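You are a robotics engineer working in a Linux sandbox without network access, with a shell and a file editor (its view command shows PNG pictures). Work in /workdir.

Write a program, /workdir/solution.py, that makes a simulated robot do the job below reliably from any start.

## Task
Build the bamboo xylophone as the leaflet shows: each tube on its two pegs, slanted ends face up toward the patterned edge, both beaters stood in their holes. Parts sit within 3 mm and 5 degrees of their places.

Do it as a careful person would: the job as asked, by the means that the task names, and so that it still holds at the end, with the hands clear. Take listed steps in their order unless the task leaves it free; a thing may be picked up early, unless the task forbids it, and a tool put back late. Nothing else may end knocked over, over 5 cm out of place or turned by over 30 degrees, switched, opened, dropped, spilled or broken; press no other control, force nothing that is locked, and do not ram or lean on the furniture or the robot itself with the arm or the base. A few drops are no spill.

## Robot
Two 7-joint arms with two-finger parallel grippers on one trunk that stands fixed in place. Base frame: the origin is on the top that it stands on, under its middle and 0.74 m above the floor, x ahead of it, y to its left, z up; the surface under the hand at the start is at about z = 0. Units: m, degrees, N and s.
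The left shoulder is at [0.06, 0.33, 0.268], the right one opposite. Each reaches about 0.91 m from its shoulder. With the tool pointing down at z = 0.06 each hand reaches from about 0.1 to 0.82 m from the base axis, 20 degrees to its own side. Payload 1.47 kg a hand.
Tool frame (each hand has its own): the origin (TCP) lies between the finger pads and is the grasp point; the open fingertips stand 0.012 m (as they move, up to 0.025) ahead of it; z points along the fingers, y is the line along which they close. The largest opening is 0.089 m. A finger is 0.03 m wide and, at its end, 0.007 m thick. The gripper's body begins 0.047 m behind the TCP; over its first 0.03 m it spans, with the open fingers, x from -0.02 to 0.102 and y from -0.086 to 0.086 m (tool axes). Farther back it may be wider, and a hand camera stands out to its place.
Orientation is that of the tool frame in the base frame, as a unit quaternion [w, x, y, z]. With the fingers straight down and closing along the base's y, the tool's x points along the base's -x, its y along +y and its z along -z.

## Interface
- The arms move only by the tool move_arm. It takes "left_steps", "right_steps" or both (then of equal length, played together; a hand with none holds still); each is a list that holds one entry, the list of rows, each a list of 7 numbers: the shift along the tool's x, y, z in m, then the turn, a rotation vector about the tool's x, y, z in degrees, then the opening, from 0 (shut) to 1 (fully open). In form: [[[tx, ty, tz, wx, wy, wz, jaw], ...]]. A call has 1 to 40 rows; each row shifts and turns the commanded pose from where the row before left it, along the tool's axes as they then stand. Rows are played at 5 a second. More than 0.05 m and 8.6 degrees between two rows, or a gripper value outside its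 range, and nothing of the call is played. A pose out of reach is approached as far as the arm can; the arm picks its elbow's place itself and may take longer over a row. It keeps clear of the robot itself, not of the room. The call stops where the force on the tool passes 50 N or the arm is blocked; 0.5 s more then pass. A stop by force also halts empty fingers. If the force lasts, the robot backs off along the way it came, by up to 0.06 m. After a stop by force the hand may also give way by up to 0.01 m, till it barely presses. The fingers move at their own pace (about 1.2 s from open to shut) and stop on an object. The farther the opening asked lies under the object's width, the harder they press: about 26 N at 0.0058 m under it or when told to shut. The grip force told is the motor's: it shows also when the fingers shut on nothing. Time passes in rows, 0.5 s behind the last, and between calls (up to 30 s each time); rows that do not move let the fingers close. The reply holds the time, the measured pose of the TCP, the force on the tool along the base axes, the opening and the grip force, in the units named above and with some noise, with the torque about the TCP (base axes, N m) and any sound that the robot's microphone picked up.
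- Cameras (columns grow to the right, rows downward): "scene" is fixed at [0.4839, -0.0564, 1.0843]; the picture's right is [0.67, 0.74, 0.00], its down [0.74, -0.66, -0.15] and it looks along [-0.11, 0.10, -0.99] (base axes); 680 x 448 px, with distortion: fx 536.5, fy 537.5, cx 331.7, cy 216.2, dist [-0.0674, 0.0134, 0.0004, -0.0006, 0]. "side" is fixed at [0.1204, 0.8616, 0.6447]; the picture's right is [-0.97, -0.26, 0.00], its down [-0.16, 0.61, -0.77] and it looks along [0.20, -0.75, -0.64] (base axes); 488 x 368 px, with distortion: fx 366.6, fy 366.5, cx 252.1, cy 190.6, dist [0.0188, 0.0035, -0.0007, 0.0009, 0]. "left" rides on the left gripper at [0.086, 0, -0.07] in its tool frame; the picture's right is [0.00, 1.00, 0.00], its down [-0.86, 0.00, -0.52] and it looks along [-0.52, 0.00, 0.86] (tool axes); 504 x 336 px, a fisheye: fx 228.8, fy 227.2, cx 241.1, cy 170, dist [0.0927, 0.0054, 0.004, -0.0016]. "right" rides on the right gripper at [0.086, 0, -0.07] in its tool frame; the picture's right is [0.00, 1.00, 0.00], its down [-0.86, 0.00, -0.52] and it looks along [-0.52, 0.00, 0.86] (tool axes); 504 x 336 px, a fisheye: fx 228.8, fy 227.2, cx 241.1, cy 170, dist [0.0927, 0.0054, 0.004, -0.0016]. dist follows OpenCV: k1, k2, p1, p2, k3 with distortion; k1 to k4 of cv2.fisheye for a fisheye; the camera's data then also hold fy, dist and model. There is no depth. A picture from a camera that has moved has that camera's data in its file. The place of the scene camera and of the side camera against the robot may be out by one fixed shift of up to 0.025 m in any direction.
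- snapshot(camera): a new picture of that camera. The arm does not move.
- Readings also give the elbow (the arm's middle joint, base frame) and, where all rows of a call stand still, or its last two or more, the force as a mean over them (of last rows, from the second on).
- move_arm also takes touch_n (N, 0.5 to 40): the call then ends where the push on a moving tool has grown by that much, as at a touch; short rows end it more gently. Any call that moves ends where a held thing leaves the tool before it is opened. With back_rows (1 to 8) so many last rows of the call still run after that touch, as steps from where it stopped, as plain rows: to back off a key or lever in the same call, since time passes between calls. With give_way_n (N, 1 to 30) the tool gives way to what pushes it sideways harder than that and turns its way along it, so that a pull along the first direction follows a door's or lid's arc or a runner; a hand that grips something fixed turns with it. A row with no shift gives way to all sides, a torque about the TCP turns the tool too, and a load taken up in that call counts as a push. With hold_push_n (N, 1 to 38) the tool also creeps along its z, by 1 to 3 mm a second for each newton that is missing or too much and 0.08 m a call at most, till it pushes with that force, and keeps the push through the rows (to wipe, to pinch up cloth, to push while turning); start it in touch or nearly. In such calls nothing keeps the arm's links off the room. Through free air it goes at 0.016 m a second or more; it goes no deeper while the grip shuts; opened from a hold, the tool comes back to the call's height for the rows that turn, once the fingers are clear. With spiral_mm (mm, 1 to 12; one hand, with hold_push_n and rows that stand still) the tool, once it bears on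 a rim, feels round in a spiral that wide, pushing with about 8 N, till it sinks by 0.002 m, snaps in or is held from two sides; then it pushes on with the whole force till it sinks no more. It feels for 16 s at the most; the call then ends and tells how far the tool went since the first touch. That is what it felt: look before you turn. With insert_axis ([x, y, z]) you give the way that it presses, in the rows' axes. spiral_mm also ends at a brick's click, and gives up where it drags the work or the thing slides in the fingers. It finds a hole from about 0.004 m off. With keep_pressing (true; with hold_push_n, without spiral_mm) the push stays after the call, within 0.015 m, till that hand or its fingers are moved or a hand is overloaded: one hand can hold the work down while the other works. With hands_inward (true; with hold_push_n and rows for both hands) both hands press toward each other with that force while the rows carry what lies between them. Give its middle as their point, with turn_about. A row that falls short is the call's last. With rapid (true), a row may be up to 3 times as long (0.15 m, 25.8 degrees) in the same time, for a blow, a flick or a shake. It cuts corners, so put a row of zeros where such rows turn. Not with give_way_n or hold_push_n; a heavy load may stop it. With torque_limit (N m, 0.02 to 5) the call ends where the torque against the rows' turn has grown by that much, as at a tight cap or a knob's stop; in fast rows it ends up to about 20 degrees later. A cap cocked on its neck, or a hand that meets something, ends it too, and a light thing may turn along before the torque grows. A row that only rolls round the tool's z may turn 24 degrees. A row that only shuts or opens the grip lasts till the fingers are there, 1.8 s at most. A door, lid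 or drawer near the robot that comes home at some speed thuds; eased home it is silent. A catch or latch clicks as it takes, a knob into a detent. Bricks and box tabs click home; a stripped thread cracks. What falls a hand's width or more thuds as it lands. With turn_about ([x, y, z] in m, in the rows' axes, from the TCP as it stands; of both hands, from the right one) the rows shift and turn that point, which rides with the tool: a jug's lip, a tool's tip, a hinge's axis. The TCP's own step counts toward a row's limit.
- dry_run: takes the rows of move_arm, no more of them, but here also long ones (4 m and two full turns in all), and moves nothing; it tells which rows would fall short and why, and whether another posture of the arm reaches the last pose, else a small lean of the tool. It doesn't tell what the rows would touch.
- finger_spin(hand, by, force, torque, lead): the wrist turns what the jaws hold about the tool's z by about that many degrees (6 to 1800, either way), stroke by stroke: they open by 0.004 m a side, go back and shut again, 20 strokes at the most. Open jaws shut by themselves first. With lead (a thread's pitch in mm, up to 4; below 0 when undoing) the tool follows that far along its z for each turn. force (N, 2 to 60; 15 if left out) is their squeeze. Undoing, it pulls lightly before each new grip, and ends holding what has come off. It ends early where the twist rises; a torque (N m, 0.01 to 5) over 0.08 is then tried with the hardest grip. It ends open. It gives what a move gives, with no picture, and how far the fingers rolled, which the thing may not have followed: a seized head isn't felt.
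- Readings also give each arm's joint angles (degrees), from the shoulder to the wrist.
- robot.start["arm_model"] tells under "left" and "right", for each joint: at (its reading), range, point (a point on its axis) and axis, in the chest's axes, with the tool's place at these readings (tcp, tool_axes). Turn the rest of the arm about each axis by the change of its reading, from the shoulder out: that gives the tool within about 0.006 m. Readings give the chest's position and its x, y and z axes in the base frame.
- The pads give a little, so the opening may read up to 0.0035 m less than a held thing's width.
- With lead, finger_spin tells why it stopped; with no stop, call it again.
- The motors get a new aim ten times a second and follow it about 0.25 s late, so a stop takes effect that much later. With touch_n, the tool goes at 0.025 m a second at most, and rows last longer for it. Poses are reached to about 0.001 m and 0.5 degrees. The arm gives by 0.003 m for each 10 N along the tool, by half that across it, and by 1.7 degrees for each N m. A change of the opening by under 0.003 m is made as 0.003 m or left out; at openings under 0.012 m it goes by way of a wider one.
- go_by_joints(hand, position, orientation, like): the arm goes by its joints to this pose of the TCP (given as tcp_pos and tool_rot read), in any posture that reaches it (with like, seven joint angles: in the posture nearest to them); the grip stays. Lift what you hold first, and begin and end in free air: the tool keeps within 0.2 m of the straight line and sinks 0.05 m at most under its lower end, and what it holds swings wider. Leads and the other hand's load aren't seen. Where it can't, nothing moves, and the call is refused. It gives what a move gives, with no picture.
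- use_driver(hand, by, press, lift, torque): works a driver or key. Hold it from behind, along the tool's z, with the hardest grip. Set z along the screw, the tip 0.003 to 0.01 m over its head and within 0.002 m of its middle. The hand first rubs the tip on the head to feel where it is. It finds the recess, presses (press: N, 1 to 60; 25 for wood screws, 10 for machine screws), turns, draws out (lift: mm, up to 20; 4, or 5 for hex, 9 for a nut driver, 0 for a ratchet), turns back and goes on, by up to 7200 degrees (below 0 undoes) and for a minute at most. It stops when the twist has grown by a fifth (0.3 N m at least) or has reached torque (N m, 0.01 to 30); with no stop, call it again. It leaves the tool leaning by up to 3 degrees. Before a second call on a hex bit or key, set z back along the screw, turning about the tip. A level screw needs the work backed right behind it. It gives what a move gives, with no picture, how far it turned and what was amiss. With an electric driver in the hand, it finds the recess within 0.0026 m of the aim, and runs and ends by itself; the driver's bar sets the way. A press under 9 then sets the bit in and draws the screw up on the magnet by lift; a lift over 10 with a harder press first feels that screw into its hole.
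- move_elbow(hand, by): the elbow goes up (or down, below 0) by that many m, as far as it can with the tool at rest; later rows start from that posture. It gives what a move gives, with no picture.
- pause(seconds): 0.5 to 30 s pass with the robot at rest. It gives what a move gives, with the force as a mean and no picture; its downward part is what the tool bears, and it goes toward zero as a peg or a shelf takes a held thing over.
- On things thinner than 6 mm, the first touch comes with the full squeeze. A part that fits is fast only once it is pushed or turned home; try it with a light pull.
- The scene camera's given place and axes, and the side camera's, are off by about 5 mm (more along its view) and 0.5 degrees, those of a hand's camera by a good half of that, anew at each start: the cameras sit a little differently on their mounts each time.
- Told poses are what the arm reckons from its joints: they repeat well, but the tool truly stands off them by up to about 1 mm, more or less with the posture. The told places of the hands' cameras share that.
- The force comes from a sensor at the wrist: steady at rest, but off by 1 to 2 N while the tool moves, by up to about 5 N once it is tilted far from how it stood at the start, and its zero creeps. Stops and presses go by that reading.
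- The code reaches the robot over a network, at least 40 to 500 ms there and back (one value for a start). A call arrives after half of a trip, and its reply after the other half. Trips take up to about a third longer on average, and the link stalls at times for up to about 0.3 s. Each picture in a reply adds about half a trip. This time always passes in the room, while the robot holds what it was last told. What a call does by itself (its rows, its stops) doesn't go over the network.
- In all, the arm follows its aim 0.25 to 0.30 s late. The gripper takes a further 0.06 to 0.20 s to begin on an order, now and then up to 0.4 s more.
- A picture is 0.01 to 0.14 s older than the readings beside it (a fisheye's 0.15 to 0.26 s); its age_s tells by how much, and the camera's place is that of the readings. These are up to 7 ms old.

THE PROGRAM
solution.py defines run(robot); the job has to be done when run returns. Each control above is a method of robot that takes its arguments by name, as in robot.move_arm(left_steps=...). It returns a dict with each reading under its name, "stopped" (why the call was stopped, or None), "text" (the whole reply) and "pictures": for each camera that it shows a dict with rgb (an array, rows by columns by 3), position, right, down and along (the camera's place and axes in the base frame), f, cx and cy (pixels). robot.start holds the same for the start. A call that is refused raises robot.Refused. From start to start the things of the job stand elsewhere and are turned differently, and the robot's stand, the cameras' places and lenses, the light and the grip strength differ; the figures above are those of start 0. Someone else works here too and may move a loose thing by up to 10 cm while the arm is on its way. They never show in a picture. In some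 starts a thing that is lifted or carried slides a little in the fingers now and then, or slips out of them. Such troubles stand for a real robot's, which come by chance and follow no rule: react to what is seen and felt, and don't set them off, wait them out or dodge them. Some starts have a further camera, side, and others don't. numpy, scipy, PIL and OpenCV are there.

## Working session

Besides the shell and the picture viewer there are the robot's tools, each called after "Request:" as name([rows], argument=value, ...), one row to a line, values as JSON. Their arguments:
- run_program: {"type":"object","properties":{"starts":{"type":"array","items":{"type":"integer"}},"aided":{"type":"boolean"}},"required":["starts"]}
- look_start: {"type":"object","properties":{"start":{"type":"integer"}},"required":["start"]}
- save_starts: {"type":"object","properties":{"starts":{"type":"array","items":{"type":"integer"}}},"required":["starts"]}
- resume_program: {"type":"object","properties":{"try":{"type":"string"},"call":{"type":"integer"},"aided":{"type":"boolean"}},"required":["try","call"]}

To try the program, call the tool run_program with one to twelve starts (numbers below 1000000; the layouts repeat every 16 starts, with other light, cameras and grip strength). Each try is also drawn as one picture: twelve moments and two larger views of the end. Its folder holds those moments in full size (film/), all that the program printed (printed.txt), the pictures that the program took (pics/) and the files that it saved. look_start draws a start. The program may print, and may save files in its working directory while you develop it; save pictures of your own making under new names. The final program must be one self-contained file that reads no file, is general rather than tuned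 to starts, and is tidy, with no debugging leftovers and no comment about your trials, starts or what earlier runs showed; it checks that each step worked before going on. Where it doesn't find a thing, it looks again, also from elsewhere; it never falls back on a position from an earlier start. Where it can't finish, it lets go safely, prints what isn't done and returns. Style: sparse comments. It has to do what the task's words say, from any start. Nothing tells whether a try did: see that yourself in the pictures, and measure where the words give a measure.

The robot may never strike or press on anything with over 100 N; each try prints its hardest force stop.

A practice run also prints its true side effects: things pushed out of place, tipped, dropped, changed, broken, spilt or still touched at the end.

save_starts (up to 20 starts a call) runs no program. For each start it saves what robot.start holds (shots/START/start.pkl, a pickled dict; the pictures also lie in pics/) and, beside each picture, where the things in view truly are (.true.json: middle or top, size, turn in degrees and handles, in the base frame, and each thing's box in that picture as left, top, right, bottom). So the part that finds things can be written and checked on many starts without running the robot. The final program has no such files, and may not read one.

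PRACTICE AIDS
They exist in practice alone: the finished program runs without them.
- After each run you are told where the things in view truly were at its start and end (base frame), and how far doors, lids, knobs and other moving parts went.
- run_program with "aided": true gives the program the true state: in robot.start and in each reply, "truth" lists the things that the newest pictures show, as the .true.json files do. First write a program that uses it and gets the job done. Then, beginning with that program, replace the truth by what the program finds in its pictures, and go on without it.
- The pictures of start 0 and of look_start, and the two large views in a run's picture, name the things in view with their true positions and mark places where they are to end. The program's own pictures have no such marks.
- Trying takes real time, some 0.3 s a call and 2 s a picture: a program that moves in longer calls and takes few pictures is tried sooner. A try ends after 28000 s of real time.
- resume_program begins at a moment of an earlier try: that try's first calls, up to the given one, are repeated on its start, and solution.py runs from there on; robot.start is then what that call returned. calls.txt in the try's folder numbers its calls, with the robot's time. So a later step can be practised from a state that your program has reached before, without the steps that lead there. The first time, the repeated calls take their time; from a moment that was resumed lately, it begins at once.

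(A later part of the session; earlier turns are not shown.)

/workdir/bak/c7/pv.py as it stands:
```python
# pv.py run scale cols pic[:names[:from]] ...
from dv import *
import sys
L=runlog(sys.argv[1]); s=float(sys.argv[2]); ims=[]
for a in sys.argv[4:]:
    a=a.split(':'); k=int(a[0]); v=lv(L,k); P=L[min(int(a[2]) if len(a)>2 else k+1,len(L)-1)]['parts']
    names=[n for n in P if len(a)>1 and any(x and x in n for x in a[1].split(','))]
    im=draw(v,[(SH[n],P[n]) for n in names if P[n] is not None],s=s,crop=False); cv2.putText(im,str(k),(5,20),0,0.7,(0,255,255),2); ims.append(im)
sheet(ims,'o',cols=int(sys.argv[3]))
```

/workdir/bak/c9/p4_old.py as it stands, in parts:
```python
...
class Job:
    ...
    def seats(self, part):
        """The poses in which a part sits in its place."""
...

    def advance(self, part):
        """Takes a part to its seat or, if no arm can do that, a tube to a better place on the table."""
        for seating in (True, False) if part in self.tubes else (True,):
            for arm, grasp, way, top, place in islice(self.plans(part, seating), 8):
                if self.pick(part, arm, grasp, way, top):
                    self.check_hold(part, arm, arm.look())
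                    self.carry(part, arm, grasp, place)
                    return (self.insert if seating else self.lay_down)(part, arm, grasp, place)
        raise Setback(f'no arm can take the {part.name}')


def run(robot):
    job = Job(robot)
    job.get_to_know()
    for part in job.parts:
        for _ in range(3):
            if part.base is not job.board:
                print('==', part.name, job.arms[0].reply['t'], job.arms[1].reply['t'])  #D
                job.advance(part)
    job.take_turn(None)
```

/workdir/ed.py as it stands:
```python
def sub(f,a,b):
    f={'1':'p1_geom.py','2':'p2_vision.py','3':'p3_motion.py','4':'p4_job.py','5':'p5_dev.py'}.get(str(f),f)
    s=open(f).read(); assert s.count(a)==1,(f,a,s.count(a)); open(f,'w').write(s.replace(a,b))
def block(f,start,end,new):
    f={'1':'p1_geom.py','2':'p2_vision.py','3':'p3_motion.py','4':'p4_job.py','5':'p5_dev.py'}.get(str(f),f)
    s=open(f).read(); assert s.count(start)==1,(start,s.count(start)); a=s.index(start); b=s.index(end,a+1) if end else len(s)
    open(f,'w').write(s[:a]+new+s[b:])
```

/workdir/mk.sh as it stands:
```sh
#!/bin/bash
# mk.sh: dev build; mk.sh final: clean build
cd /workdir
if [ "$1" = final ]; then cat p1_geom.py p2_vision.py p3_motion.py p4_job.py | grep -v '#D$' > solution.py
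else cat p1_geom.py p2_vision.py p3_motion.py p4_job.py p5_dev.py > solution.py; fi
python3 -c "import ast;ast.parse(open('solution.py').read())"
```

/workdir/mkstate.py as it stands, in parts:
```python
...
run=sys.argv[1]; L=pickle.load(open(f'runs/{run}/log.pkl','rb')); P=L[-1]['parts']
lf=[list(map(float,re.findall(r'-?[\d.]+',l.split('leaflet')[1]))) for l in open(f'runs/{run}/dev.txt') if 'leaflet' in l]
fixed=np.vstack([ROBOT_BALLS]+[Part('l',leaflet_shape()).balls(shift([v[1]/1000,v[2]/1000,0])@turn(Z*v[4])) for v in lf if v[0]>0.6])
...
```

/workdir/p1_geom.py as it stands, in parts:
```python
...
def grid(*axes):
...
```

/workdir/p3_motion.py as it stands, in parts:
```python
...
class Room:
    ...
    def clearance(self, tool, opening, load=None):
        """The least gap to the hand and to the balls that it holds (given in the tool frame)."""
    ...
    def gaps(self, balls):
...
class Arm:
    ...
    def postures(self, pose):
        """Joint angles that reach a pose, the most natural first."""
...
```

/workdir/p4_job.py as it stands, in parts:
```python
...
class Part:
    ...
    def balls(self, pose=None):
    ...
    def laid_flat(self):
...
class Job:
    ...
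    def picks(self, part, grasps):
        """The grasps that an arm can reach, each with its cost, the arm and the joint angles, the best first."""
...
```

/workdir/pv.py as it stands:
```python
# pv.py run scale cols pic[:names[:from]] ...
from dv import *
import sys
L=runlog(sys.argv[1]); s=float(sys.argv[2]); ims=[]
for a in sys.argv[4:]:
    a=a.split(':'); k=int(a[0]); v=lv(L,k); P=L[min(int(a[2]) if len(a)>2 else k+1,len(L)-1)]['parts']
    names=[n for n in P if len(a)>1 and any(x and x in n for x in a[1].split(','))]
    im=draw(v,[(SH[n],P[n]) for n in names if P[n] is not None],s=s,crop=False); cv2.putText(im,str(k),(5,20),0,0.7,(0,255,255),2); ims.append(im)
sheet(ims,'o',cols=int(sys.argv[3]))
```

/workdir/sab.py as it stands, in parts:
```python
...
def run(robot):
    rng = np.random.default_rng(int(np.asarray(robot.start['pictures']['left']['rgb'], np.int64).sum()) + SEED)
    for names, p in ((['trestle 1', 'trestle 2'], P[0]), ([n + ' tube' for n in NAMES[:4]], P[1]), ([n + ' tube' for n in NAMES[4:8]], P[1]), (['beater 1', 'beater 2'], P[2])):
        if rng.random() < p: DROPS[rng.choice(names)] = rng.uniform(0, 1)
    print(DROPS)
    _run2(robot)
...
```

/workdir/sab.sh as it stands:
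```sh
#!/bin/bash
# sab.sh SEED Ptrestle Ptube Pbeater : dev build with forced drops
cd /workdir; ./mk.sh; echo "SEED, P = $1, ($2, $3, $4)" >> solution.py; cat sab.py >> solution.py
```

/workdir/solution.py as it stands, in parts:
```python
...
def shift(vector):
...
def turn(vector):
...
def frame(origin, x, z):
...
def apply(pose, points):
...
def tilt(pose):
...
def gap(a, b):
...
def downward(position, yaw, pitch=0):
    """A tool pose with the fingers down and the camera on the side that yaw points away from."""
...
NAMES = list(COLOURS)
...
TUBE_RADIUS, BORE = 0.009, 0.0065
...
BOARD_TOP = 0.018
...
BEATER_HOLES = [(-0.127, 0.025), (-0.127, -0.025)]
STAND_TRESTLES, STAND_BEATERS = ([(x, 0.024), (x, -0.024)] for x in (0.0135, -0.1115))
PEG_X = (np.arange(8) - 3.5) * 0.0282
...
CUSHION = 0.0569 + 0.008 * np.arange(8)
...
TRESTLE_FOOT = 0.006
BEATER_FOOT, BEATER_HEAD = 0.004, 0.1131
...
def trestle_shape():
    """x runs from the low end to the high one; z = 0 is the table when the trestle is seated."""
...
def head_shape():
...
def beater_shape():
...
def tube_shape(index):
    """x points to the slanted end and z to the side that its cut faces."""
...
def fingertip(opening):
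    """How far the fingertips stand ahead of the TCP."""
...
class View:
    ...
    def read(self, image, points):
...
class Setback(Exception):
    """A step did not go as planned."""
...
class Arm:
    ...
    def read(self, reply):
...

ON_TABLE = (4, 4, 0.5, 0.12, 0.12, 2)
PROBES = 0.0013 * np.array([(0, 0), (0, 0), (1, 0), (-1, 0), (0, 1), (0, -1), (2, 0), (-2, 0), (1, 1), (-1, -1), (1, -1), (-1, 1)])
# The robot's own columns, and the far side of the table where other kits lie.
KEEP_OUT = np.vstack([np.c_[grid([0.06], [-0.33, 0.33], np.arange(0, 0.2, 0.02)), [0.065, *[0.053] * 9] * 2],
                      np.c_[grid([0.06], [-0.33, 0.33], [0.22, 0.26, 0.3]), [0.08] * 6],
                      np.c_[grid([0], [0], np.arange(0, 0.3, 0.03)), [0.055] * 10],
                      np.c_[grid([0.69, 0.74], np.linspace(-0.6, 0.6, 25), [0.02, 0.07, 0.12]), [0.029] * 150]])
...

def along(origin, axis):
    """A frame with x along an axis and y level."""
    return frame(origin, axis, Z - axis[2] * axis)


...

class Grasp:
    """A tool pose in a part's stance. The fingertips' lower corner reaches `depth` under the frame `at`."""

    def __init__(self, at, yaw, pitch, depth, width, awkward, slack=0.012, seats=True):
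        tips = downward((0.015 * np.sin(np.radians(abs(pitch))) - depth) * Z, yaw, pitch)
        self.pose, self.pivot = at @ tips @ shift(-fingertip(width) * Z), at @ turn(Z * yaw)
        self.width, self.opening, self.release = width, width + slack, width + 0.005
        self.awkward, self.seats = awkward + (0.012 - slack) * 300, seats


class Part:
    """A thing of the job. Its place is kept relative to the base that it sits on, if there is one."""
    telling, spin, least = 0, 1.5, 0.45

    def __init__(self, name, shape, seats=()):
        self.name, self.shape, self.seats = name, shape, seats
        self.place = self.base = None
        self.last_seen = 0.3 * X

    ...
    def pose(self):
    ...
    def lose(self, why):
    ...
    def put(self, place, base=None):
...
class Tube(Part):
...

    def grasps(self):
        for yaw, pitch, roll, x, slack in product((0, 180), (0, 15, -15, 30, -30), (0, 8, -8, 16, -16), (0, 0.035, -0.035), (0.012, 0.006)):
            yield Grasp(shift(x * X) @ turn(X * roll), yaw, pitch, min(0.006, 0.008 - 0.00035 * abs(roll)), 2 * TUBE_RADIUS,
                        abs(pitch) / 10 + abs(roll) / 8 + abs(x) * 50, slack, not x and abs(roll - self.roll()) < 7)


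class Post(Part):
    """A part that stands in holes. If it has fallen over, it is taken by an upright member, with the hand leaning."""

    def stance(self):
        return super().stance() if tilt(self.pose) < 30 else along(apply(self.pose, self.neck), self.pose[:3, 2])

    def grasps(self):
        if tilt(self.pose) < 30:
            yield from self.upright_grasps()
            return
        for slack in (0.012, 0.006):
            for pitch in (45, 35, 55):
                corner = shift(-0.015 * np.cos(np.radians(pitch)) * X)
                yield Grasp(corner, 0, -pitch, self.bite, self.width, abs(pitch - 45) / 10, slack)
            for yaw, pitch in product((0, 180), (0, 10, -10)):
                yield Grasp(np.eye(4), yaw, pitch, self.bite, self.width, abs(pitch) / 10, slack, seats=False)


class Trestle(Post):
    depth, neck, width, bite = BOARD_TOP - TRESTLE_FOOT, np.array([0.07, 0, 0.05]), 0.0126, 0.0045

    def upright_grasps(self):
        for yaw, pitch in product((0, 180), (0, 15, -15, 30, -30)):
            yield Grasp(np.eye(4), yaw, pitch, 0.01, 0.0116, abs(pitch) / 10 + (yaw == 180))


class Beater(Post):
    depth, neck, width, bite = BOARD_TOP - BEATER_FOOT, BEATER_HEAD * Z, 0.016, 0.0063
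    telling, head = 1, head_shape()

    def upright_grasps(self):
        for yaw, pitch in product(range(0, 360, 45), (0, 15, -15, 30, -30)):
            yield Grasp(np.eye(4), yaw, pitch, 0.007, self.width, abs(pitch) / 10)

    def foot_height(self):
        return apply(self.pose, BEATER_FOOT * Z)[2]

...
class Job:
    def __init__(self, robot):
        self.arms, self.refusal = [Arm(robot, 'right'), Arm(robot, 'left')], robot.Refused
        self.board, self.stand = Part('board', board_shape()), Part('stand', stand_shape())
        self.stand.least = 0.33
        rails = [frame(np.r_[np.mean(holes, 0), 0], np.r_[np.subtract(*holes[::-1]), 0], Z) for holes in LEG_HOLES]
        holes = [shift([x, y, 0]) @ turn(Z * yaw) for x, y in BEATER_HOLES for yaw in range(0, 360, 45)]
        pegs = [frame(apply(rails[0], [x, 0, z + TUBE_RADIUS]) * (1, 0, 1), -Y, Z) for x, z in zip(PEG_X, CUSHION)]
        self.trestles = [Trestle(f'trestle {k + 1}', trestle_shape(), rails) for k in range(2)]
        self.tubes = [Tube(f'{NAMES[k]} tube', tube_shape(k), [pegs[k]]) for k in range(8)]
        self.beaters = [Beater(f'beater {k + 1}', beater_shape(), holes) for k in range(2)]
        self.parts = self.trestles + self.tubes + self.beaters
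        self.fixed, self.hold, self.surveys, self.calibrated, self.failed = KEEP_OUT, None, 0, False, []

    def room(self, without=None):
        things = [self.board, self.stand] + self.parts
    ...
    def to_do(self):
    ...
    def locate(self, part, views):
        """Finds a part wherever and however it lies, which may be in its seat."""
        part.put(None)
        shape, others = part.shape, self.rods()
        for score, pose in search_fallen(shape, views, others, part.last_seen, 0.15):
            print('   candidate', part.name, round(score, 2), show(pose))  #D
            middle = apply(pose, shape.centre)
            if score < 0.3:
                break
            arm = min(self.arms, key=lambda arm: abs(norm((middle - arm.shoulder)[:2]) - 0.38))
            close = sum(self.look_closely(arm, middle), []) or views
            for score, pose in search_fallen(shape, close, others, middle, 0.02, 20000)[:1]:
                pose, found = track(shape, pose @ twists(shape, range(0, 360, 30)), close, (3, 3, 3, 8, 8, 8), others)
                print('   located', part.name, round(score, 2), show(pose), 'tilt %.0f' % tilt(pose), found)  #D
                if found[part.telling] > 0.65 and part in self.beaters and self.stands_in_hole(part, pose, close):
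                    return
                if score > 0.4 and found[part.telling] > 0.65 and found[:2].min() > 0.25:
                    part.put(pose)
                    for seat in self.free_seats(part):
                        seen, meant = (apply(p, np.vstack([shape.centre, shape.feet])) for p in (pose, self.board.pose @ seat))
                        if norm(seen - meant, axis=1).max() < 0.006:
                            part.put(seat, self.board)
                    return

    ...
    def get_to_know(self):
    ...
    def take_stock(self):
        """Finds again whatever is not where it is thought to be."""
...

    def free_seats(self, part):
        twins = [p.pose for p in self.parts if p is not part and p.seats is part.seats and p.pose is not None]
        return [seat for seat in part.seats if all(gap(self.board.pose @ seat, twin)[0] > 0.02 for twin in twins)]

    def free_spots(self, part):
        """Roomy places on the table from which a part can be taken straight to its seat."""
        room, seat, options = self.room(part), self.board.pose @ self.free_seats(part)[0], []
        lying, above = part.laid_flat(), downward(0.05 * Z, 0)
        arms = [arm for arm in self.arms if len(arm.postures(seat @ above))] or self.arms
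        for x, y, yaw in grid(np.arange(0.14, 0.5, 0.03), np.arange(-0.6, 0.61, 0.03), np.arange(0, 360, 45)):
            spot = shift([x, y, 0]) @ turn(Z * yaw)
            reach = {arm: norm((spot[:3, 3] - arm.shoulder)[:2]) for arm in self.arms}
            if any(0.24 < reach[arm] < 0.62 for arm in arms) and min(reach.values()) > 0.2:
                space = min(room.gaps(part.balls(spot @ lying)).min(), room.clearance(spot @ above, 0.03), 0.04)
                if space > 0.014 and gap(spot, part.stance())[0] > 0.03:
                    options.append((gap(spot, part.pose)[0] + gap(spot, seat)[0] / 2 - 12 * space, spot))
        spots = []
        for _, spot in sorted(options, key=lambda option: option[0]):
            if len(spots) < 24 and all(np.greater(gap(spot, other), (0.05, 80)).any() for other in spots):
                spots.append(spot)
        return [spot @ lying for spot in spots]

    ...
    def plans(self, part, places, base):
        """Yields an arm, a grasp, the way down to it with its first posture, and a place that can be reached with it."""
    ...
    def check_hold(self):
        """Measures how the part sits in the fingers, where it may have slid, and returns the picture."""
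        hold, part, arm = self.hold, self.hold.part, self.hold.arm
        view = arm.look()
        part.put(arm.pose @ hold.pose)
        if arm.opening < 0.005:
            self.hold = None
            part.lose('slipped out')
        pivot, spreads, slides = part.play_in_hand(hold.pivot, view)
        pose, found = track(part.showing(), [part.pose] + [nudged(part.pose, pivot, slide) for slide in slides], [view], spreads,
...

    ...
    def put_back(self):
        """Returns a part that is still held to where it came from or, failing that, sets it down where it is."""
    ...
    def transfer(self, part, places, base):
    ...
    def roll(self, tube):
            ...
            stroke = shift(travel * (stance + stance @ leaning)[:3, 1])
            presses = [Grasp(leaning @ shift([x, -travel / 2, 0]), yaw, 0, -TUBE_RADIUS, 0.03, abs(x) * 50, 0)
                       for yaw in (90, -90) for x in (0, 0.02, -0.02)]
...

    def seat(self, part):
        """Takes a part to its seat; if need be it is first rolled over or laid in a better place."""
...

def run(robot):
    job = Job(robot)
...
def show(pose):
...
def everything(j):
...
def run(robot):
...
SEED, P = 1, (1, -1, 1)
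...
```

```bash
cd /workdir && cat > /tmp/e.py <<'EOF'
from ed import *
block(4,"class Grasp:","class Part:",'''class Grasp:
    """A tool pose in a part's stance. The fingertips' lower corner reaches `depth` under the frame `at`."""

    def __init__(self, at, yaw, pitch, depth, width, awkward=0, slack=0.012, seats=True):
        tips = downward((0.015 * np.sin(np.radians(abs(pitch))) - depth) * Z, yaw, pitch)
        self.pose, self.pivot = at @ tips @ shift(-fingertip(width) * Z), at @ turn(Z * yaw)
        self.width, self.opening, self.release = width, width + slack, width + 0.005
        self.awkward, self.seats = awkward + abs(pitch) / 10 + (0.012 - slack) * 300, seats


def grasps_across(point, width, depth, awkward, seats):
    """Grasps on a rod that lies along x. Those whose roll is in `seats` may take it straight to its seat."""
    for yaw, pitch, roll, slack in product((0, 180), PITCHES, ROLLS, (0.012, 0.006)):
        yield Grasp(shift(point) @ turn(X * roll), yaw, pitch, depth - 0.00035 * max(abs(roll) - 6, 0), width,
                    awkward + abs(roll) / 8, slack, roll in seats)


''')
sub(4,"ON_TABLE = (4, 4, 0.5, 0.12, 0.12, 2)\n","ON_TABLE = (4, 4, 0.5, 0.12, 0.12, 2)\nPITCHES, ROLLS = (0, 15, -15, 30, -30), (0, 8, -8, 16, -16)\n")
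sub(4,"def __init__(self, name, shape, seats=()):","def __init__(self, name, shape, seats=None):")
block(4,"    def grasps(self):\n        for yaw, pitch, roll, x, slack","    def foot_height",'''    def grasps(self):
        yield from grasps_across(0 * X, 2 * TUBE_RADIUS, 0.006, 0, [roll for roll in ROLLS if abs(roll - self.roll()) < 7])
        for x in (0.035, -0.035):
            yield from grasps_across(x * X, 2 * TUBE_RADIUS, 0.006, 2, [])


class Post(Part):
    """A part that stands in holes. Its handles (point, width, depth) are the places to take it by if it has fallen over."""

    def stance(self):
        return super().stance() if tilt(self.pose) < 30 else along(apply(self.pose, self.handles[0][0]), self.pose[:3, 2])

    def grasps(self):
        if tilt(self.pose) < 30:
            yield from self.upright_grasps()
            return
        _, width, depth = self.handles[0]
        for pitch, slack in product((45, 35, 55), (0.012, 0.006)):
            corner = shift(-0.015 * np.cos(np.radians(pitch)) * X)
            yield Grasp(corner, 0, -pitch, depth, width, (abs(pitch - 45) - pitch) / 10, slack)
        for k, (point, width, depth) in enumerate(self.handles):
            yield from grasps_across(apply(inv(self.stance()) @ self.pose, point), width, depth, k, [])


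class Trestle(Post):
    depth = BOARD_TOP - TRESTLE_FOOT
    handles = [((0.07, 0, 0.05), 0.0126, 0.0045), ((-0.07, 0, 0.027), 0.015, 0.0045)]

    def upright_grasps(self):
        for yaw, pitch in product((0, 180), PITCHES):
            yield Grasp(np.eye(4), yaw, pitch, 0.01, 0.0116, yaw == 180)


class Beater(Post):
    depth = BOARD_TOP - BEATER_FOOT
    handles = [(BEATER_HEAD * Z, 0.016, 0.0063), (0.085 * Z, 0.006, 0.004), (0.055 * Z, 0.006, 0.0035), (0.025 * Z, 0.006, 0.0025)]
    telling, head = 1, head_shape()

    def upright_grasps(self):
        for yaw, pitch in product(range(0, 360, 45), PITCHES):
            yield Grasp(np.eye(4), yaw, pitch, 0.007, 0.016)

''')
block(4,"        holes = [shift([x, y, 0]) @ turn(Z * yaw) for x, y in BEATER_HOLES","        self.parts = self",'''        pegs = [frame(apply(rails[0], [x, 0, z + TUBE_RADIUS]) * (1, 0, 1), -Y, Z) for x, z in zip(PEG_X, CUSHION)]
        trestle_seats = {self.board: rails, self.stand: turned(STAND_TRESTLES, 180)}
        beater_seats = {self.board: turned(BEATER_HOLES, 45), self.stand: turned(STAND_BEATERS, 45)}
        self.trestles = [Trestle(f'trestle {k + 1}', trestle_shape(), trestle_seats) for k in range(2)]
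        self.tubes = [Tube(f'{NAMES[k]} tube', tube_shape(k), {self.board: [pegs[k]], self.stand: []}) for k in range(8)]
        self.beaters = [Beater(f'beater {k + 1}', beater_shape(), beater_seats) for k in range(2)]
''')
sub(4,"def along(origin, axis):",'''def turned(points, step):
    return [shift([x, y, 0]) @ turn(Z * yaw) for x, y in points for yaw in range(0, 360, step)]


def along(origin, axis):''')
sub(4,"        self.fixed, self.hold, self.surveys, self.calibrated, self.failed = KEEP_OUT, None, 0, False, []\n",
"        self.fixed, self.hold, self.surveys, self.calibrated, self.failed = KEEP_OUT, None, 0, False, []\n        self.tries = iter(range(60))\n")
sub(4,"for seat in self.free_seats(part):","for seat in self.free_seats(part, self.board):")
sub(4,"    def free_seats(self, part):","    def free_seats(self, part, base):")
sub(4,"[seat for seat in part.seats if all(gap(self.board.pose @ seat, twin)","[seat for seat in part.seats[base] if all(gap(base.pose @ seat, twin)")
sub(4,"self.board.pose @ self.free_seats(part)[0], []","self.board.pose @ self.free_seats(part, self.board)[0], []")
sub(4,"        if arm.opening < 0.005:","        if arm.opening < 0.002:")
block(4,"    def seat(self, part):","def run(robot):",'''    def advance(self, part):
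        """Takes a part to its seat or, failing that, rolls it or puts it down in a better place; tells whether it could."""
        rolls = part in self.tubes and abs(part.pose[2, 0]) < 0.03 and part.pose[2, 3] < 0.03
        lying = part in self.tubes or tilt(part.pose) > 30
        return (self.transfer(part, self.free_seats(part, self.board), self.board)
                or rolls and abs(part.roll()) > 10 and self.roll(part)
                or lying and self.transfer(part, self.free_seats(part, self.stand), self.stand)
                or lying and self.transfer(part, self.free_spots(part), None)
                or rolls and self.roll(part))

    def seat(self, part):
        for _ in islice(self.tries, 12):
            print('==', part.name, self.arms[0].reply['t'], self.arms[1].reply['t'])  #D
            if part.pose is None:
                raise Setback(f'the {part.name} was not found')
            with suppress(Surprise):
                if not self.advance(part):
                    break
            if part.base is self.board:
                return
        part.lose('cannot be taken to its seat from where it lies')

    def build(self):
        for _ in self.tries:
            try:
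                self.put_back()
                self.take_stock() if self.calibrated else self.get_to_know()
                if not self.to_do():
                    break
                for part in self.to_do():
                    self.seat(part)
            except (Setback, self.refusal) as setback:
                print(f'{setback}; looking again')


''')
sub(4,"-TUBE_RADIUS, 0.03, abs(x) * 50, 0)","-TUBE_RADIUS, 0.03, abs(x) * 50, slack=0)")
EOF
python3 /tmp/e.py && ./mk.sh && cat > os_.py <<'EOF'
# offline planning from a saved state: os_.py RUN PATTERN(first dev.txt line after which the state is taken)
import sys,pickle,time,re
src=open('solution.py').read(); exec(src)
class R:
    class Refused(Exception): pass
def load(run,call):
    S=pickle.load(open(f'runs/{run}/states.pkl','rb')); st=S[min(k for k in S if k!='fixed' and k>=call)]
    r=R(); r.start=pickle.load(open('shots/0/start.pkl','rb')); j=Job(r)
    names={t.name:t for t in everything(j)}
    for n,(place,base) in sorted(st['parts'].items(),key=lambda i:i[1][1] is not None): names[n].put(place,names.get(base))
    j.fixed=S['fixed']; j.names=names
    return j
def setpose(part,v):
    p=shift(np.array(v[:3])/1000); p[:3,:3]=Rotation.from_euler('ZYX',v[3:],degrees=True).as_matrix(); part.put(p)
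def dry(j,part,n=6):
    for k in range(n):
        t0=time.time()
        for what,places,base in (('board',lambda:j.free_seats(part,j.board),j.board),('stand',lambda:j.free_seats(part,j.stand),j.stand),('spot',lambda:j.free_spots(part),None)):
            pl=next(j.plans(part,places(),base),None)
            if pl: break
        else: print('STUCK',time.time()-t0); return
        part.put(pl[4],base); print('->',what,show(part.pose),'%.0fs'%(time.time()-t0))
        if base is j.board: return
EOF
grep -n "located beater 2" runs/031_start7/dev.txt | head -1 | cut -c1-300;  grep -n "located trestle 2" runs/031_start8/dev.txt | head -1 | cut -c1-300
```

```text
293:   located beater 2 1.03 [ 400.6  -100.66    4.69 -173.14  -77.41  -64.73] tilt 85 [0.88 0.81 0.9 ]
74:   [pic 33 c150 t=260]   [pic 34 c153 t=264]   [pic 35 c159 t=273]   [pic 36 c162 t=277]   located trestle 2 0.87 [ 383.66 -123.77    8.71 -163.72    2.03   82.9 ] tilt 83 [0.88 0.67 0.97]
```

```bash
cd /workdir && cat > /tmp/e.py <<'EOF'
from ed import *
sub(4,'''        yield Grasp(shift(point) @ turn(X * roll), yaw, pitch, depth - 0.00035 * max(abs(roll) - 6, 0), width,
                    awkward + abs(roll) / 8, slack, roll in seats)
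''','''        bite = depth - 0.00035 * max(abs(roll) - 6, 0)
        if bite > 0.002:
            yield Grasp(shift(point) @ turn(X * roll), yaw, pitch, bite, width, awkward + abs(roll) / 8, slack, roll in seats)
''')
EOF
python3 /tmp/e.py; ./mk.sh; sed -n 291,293p runs/031_start7/dev.txt | cut -c1-300; cat > e44.py <<'EOF'
from os_ import *
import re
for run,name in (('031_start7','beater 2'),('031_start8','trestle 2'),('031_start9','trestle 1'),('031_start10','beater 1')):
    txt=open(f'runs/{run}/dev.txt').read()
    i=txt.index('located '+name); call=int(re.findall(r'pic \d+ c(\d+)',txt[:i])[-1])
    v=[float(x) for x in re.findall(r'-?[\d.]+',txt[i:].split('[')[1].split(']')[0])]
    j=load(run,call); setpose(j.names[name],v); print('=====',run,name,call,v)
    dry(j,j.names[name],4)
EOF
python3 e44.py
```

```text
   check beater 1 [-0.    0.    0.    0.   -0.31 -0.25] [0.89 0.97 0.  ] [ 0.69  0.   -0.  ]
   candidate beater 2 1.01 [ 400.98 -102.57   12.46   32.19   -7.1    92.59]
   located beater 2 1.03 [ 400.6  -100.66    4.69 -173.14  -77.41  -64.73] tilt 85 [0.88 0.81 0.9 ]
===== 031_start7 beater 2 482 [400.6, -100.66, 4.69, -173.14, -77.41, -64.73]
   options 0 0
   options 0 0
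   options 64 967
   plan False left [-88.1   0.   22.2  -0.    0.  180. ] 3.96 [60.53  7.31 -1.13 86.15  0.05 81.21  1.  ] [ 70.52  26.43 -14.39 112.33   9.39  42.39  50.61] height 0.06
-> spot [ 326.9  -120.      7.9   -90.    -78.58  -90.  ] 2s
   options 0 0
   options 0 0
   options 312 1090
   plan False left [-28.1  -0.   20.7 180.    0.  180. ] 1.07 [  51.88   18.78    0.13   69.41   -0.04   91.81 -128.  ] [  62.85   19.15    2.99  123.08   -1.62   37.8  -113.05] height 0.06
-> spot [ 176.9  -120.      7.9   -90.    -78.58  -90.  ] 2s
   options 12 24
   options 12 94
   options 492 997
   plan False left [  0.   -0.   18.9  -0.    0.  180. ] 0.07 [62.08  6.2   0.92 86.18 -0.1  87.62 63.  ] [ 71.82  14.88   4.38 129.95  -1.97  35.23  77.65] height 0.06
-> spot [  56.9  -120.      7.9   -90.    -78.58  -90.  ] 5s
   options 12 24
   options 12 94
   plan True right [  2.17   0.    22.95 180.   -35.   180.  ] 2.35 [  37.29  -20.19   -2.93  115.48   19.76  113.21 -142.  ] [ 15.38  35.33  32.09  95.38 -32.3  109.77 -10.53] height 0.16
-> stand [ 401.45 -172.99    0.41   78.66    0.03    0.  ] 2s
===== 031_start8 trestle 2 162 [383.66, -123.77, 8.71, -163.72, 2.03, 82.9]
   options 12 0
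   options 12 12
   plan True right [ 11.9    0.    22.14 180.   -55.   180.  ] 5.06 [ 76.96   7.8   -5.31  90.6  -28.75 120.29 139.  ] [  82.75  -51.78  -64.34  174.14 -104.26   52.38  -79.55] height 0.16
-> stand [ 365.88 -261.03    0.22   90.76   -0.14    0.07] 3s
   options 14 13
   plan True left [ -0.     0.    14.98 180.     0.   180.  ] 0.2 [ 64.11  18.98  -1.99  69.1    0.65  92.09 -27.  ] [ 45.62   6.34 -17.15 129.08   2.63  44.88 -69.33] height 0.22
-> board [460.21 111.08  -0.02  83.97   0.     0.  ] 0s
===== 031_start9 trestle 1 128 [346.97, -131.82, -9.33, -46.5, -63.24, 59.53]
   options 12 0
   options 12 4
   options 52 989
STUCK 48.537394285202026
===== 031_start10 beater 1 563 [369.09, -399.66, 1.57, 43.12, 72.41, -41.73]
   options 0 0
   options 0 0
   options 76 545
   plan False right [-28.1   0.   20.7  -0.    0.  180. ] 1.35 [ -0.83 -31.42  -5.45 123.25  10.19  88.47 -92.  ] [ -2.12  -2.4   -7.42 152.49  -0.69  29.89 -98.93] height 0.08
-> spot [ 410.   -473.1     7.9     0.     78.08  -90.  ] 2s
   options 0 0
   options 0 0
   options 134 565
   plan False right [ -0.   -0.   18.9 180.    0.  180. ] 0.23 [ -5.12 -35.38   0.15 125.05   0.08  90.34  85.  ] [ -7.48  -1.93  -2.29 152.42  -0.17  29.5   80.38] height 0.06
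-> spot [ 410.   -503.1     7.9     0.     78.08  -90.  ] 2s
   options 0 0
   options 0 0
   options 152 522
   plan False right [ -0.    0.   18.9 180.    0.  180. ] 0.09 [-10.33 -34.65   0.41 124.58   0.23  90.07  80.  ] [-19.26   4.3   -7.93 144.75   1.08  30.99  61.9 ] height 0.06
-> spot [ 410.   -623.1     7.9     0.     78.08  -90.  ] 2s
   options 6 36
   plan True right [  7.21   0.    22.13 180.   -45.   180.  ] 1.97 [-10.94 -25.37  15.11 127.45 -38.99  81.92 100.  ] [-4.47 29.34  2.61 97.07 42.27 75.94 52.09] height 0.28
-> board [ 580.66 -177.59    0.02   94.9     0.     -0.01] 1s
```

```bash
cd /workdir && cat > /tmp/e.py <<'EOF'
from ed import *
block(4,"    def free_spots(self, part):","    def picks(self",'''    def free_spots(self, part):
        """Roomy places on the table from which a part can be taken straight to its seat."""
        room, seat, options = self.room(part), self.board.pose @ self.free_seats(part, self.board)[0], []
        lying = part.laid_flat()
        tool = lying @ inv(part.pose) @ part.stance() @ next(part.grasps()).pose
        arms = [arm for arm in self.arms if len(arm.postures(seat @ downward(0.05 * Z, 0)))] or self.arms
        for spot in turned(grid(np.arange(0.14, 0.5, 0.03), np.arange(-0.6, 0.61, 0.03)), 45):
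            reach = {arm: norm((spot[:3, 3] - arm.shoulder)[:2]) for arm in self.arms}
            if any(0.24 < reach[arm] < 0.62 for arm in arms) and min(reach.values()) > 0.2:
                space = min(room.gaps(part.balls(spot @ lying)).min(), room.clearance(spot @ shift(0.03 * Z) @ tool, 0.03), 0.03)
                if space > 0.014 and np.greater(gap(spot, part.stance()), (0.03, 30)).any():
                    options.append((gap(spot, part.pose)[0] + gap(spot, seat)[0] / 2 - 15 * space, spot))
        spots = []
        for _, spot in sorted(options, key=lambda option: option[0]):
            if len(spots) < 24 and all(np.greater(gap(spot, other), (0.05, 80)).any() for other in spots):
                spots += [spot] * any(len(arm.postures(spot @ tool)) for arm in arms)
        return [spot @ lying for spot in spots]

''')
EOF
python3 /tmp/e.py; ./mk.sh; sed -i "s/i=txt.index('located '+name)/i=txt.index('located '+name+(' 0.73' if run[-1]=='9' else ''))/" e44.py; python3 e44.py | grep -v "options\|plan"
```

```text
===== 031_start7 beater 2 482 [400.6, -100.66, 4.69, -173.14, -77.41, -64.73]
-> spot [369.97 -70.03   7.9  135.   -78.58 -90.  ] 2s
-> board [ 534.63   43.95   -0.04 -140.72   -0.01   -0.01] 0s
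===== 031_start8 trestle 2 162 [383.66, -123.77, 8.71, -163.72, 2.03, 82.9]
-> stand [ 365.88 -261.03    0.22   90.76   -0.14    0.07] 2s
-> board [460.21 111.08  -0.02  83.97   0.     0.  ] 0s
===== 031_start9 trestle 1 146 [365.42, -156.62, 18.79, -34.14, -15.07, 66.92]
-> spot [ 210.   -157.18   35.28   90.    -16.31   90.  ] 8s
-> board [451.95 -48.22   0.01  -6.98   0.02  -0.  ] 1s
===== 031_start10 beater 1 563 [369.09, -399.66, 1.57, 43.12, 72.41, -41.73]
-> spot [ 410.   -683.1     7.9     0.     78.08  -90.  ] 2s
-> board [ 580.66 -177.59    0.02   94.9     0.     -0.01] 1s
```

```bash
cd /workdir && python3 pv.py 031_start9 1.6 2 31 33
```

```text
(no output)
```

View /workdir/v/o.png

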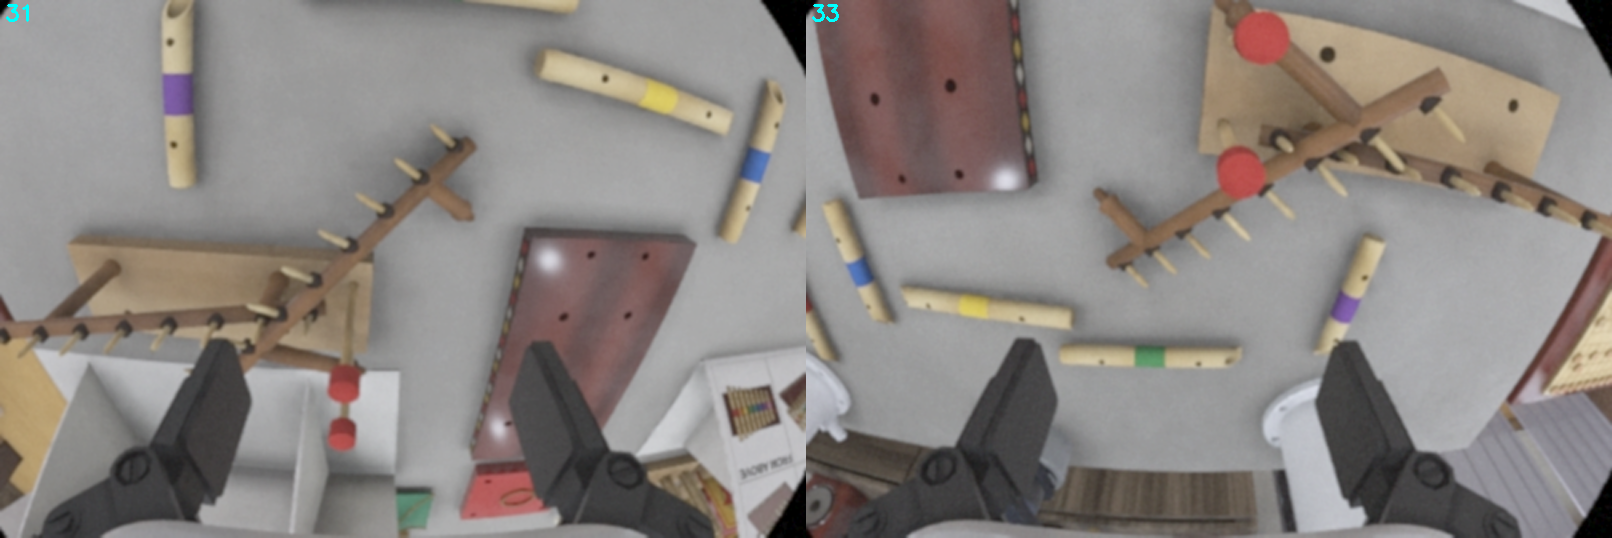

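```bash
cd /workdir && cat >> sab.py <<'EOF'
_init3 = Job.__init__
def _init4(self, robot):
    _init3(self, robot); self.tries = iter(range(26 if P[1] < 0 else 40))
Job.__init__ = _init4
EOF
grep -n "SEED, P" solution.py runs/031_start7/solution.py 2>/dev/null; ls runs/031_start7; ./sab.sh 3 1 -1 1
```

```text
runs/031_start7/solution.py:1739:SEED, P = 1, (1, -1, 1)
calls.txt
dev.txt
film
film.png
log.pkl
moves.pkl
pics
printed.txt
solution.py
states.pkl
```

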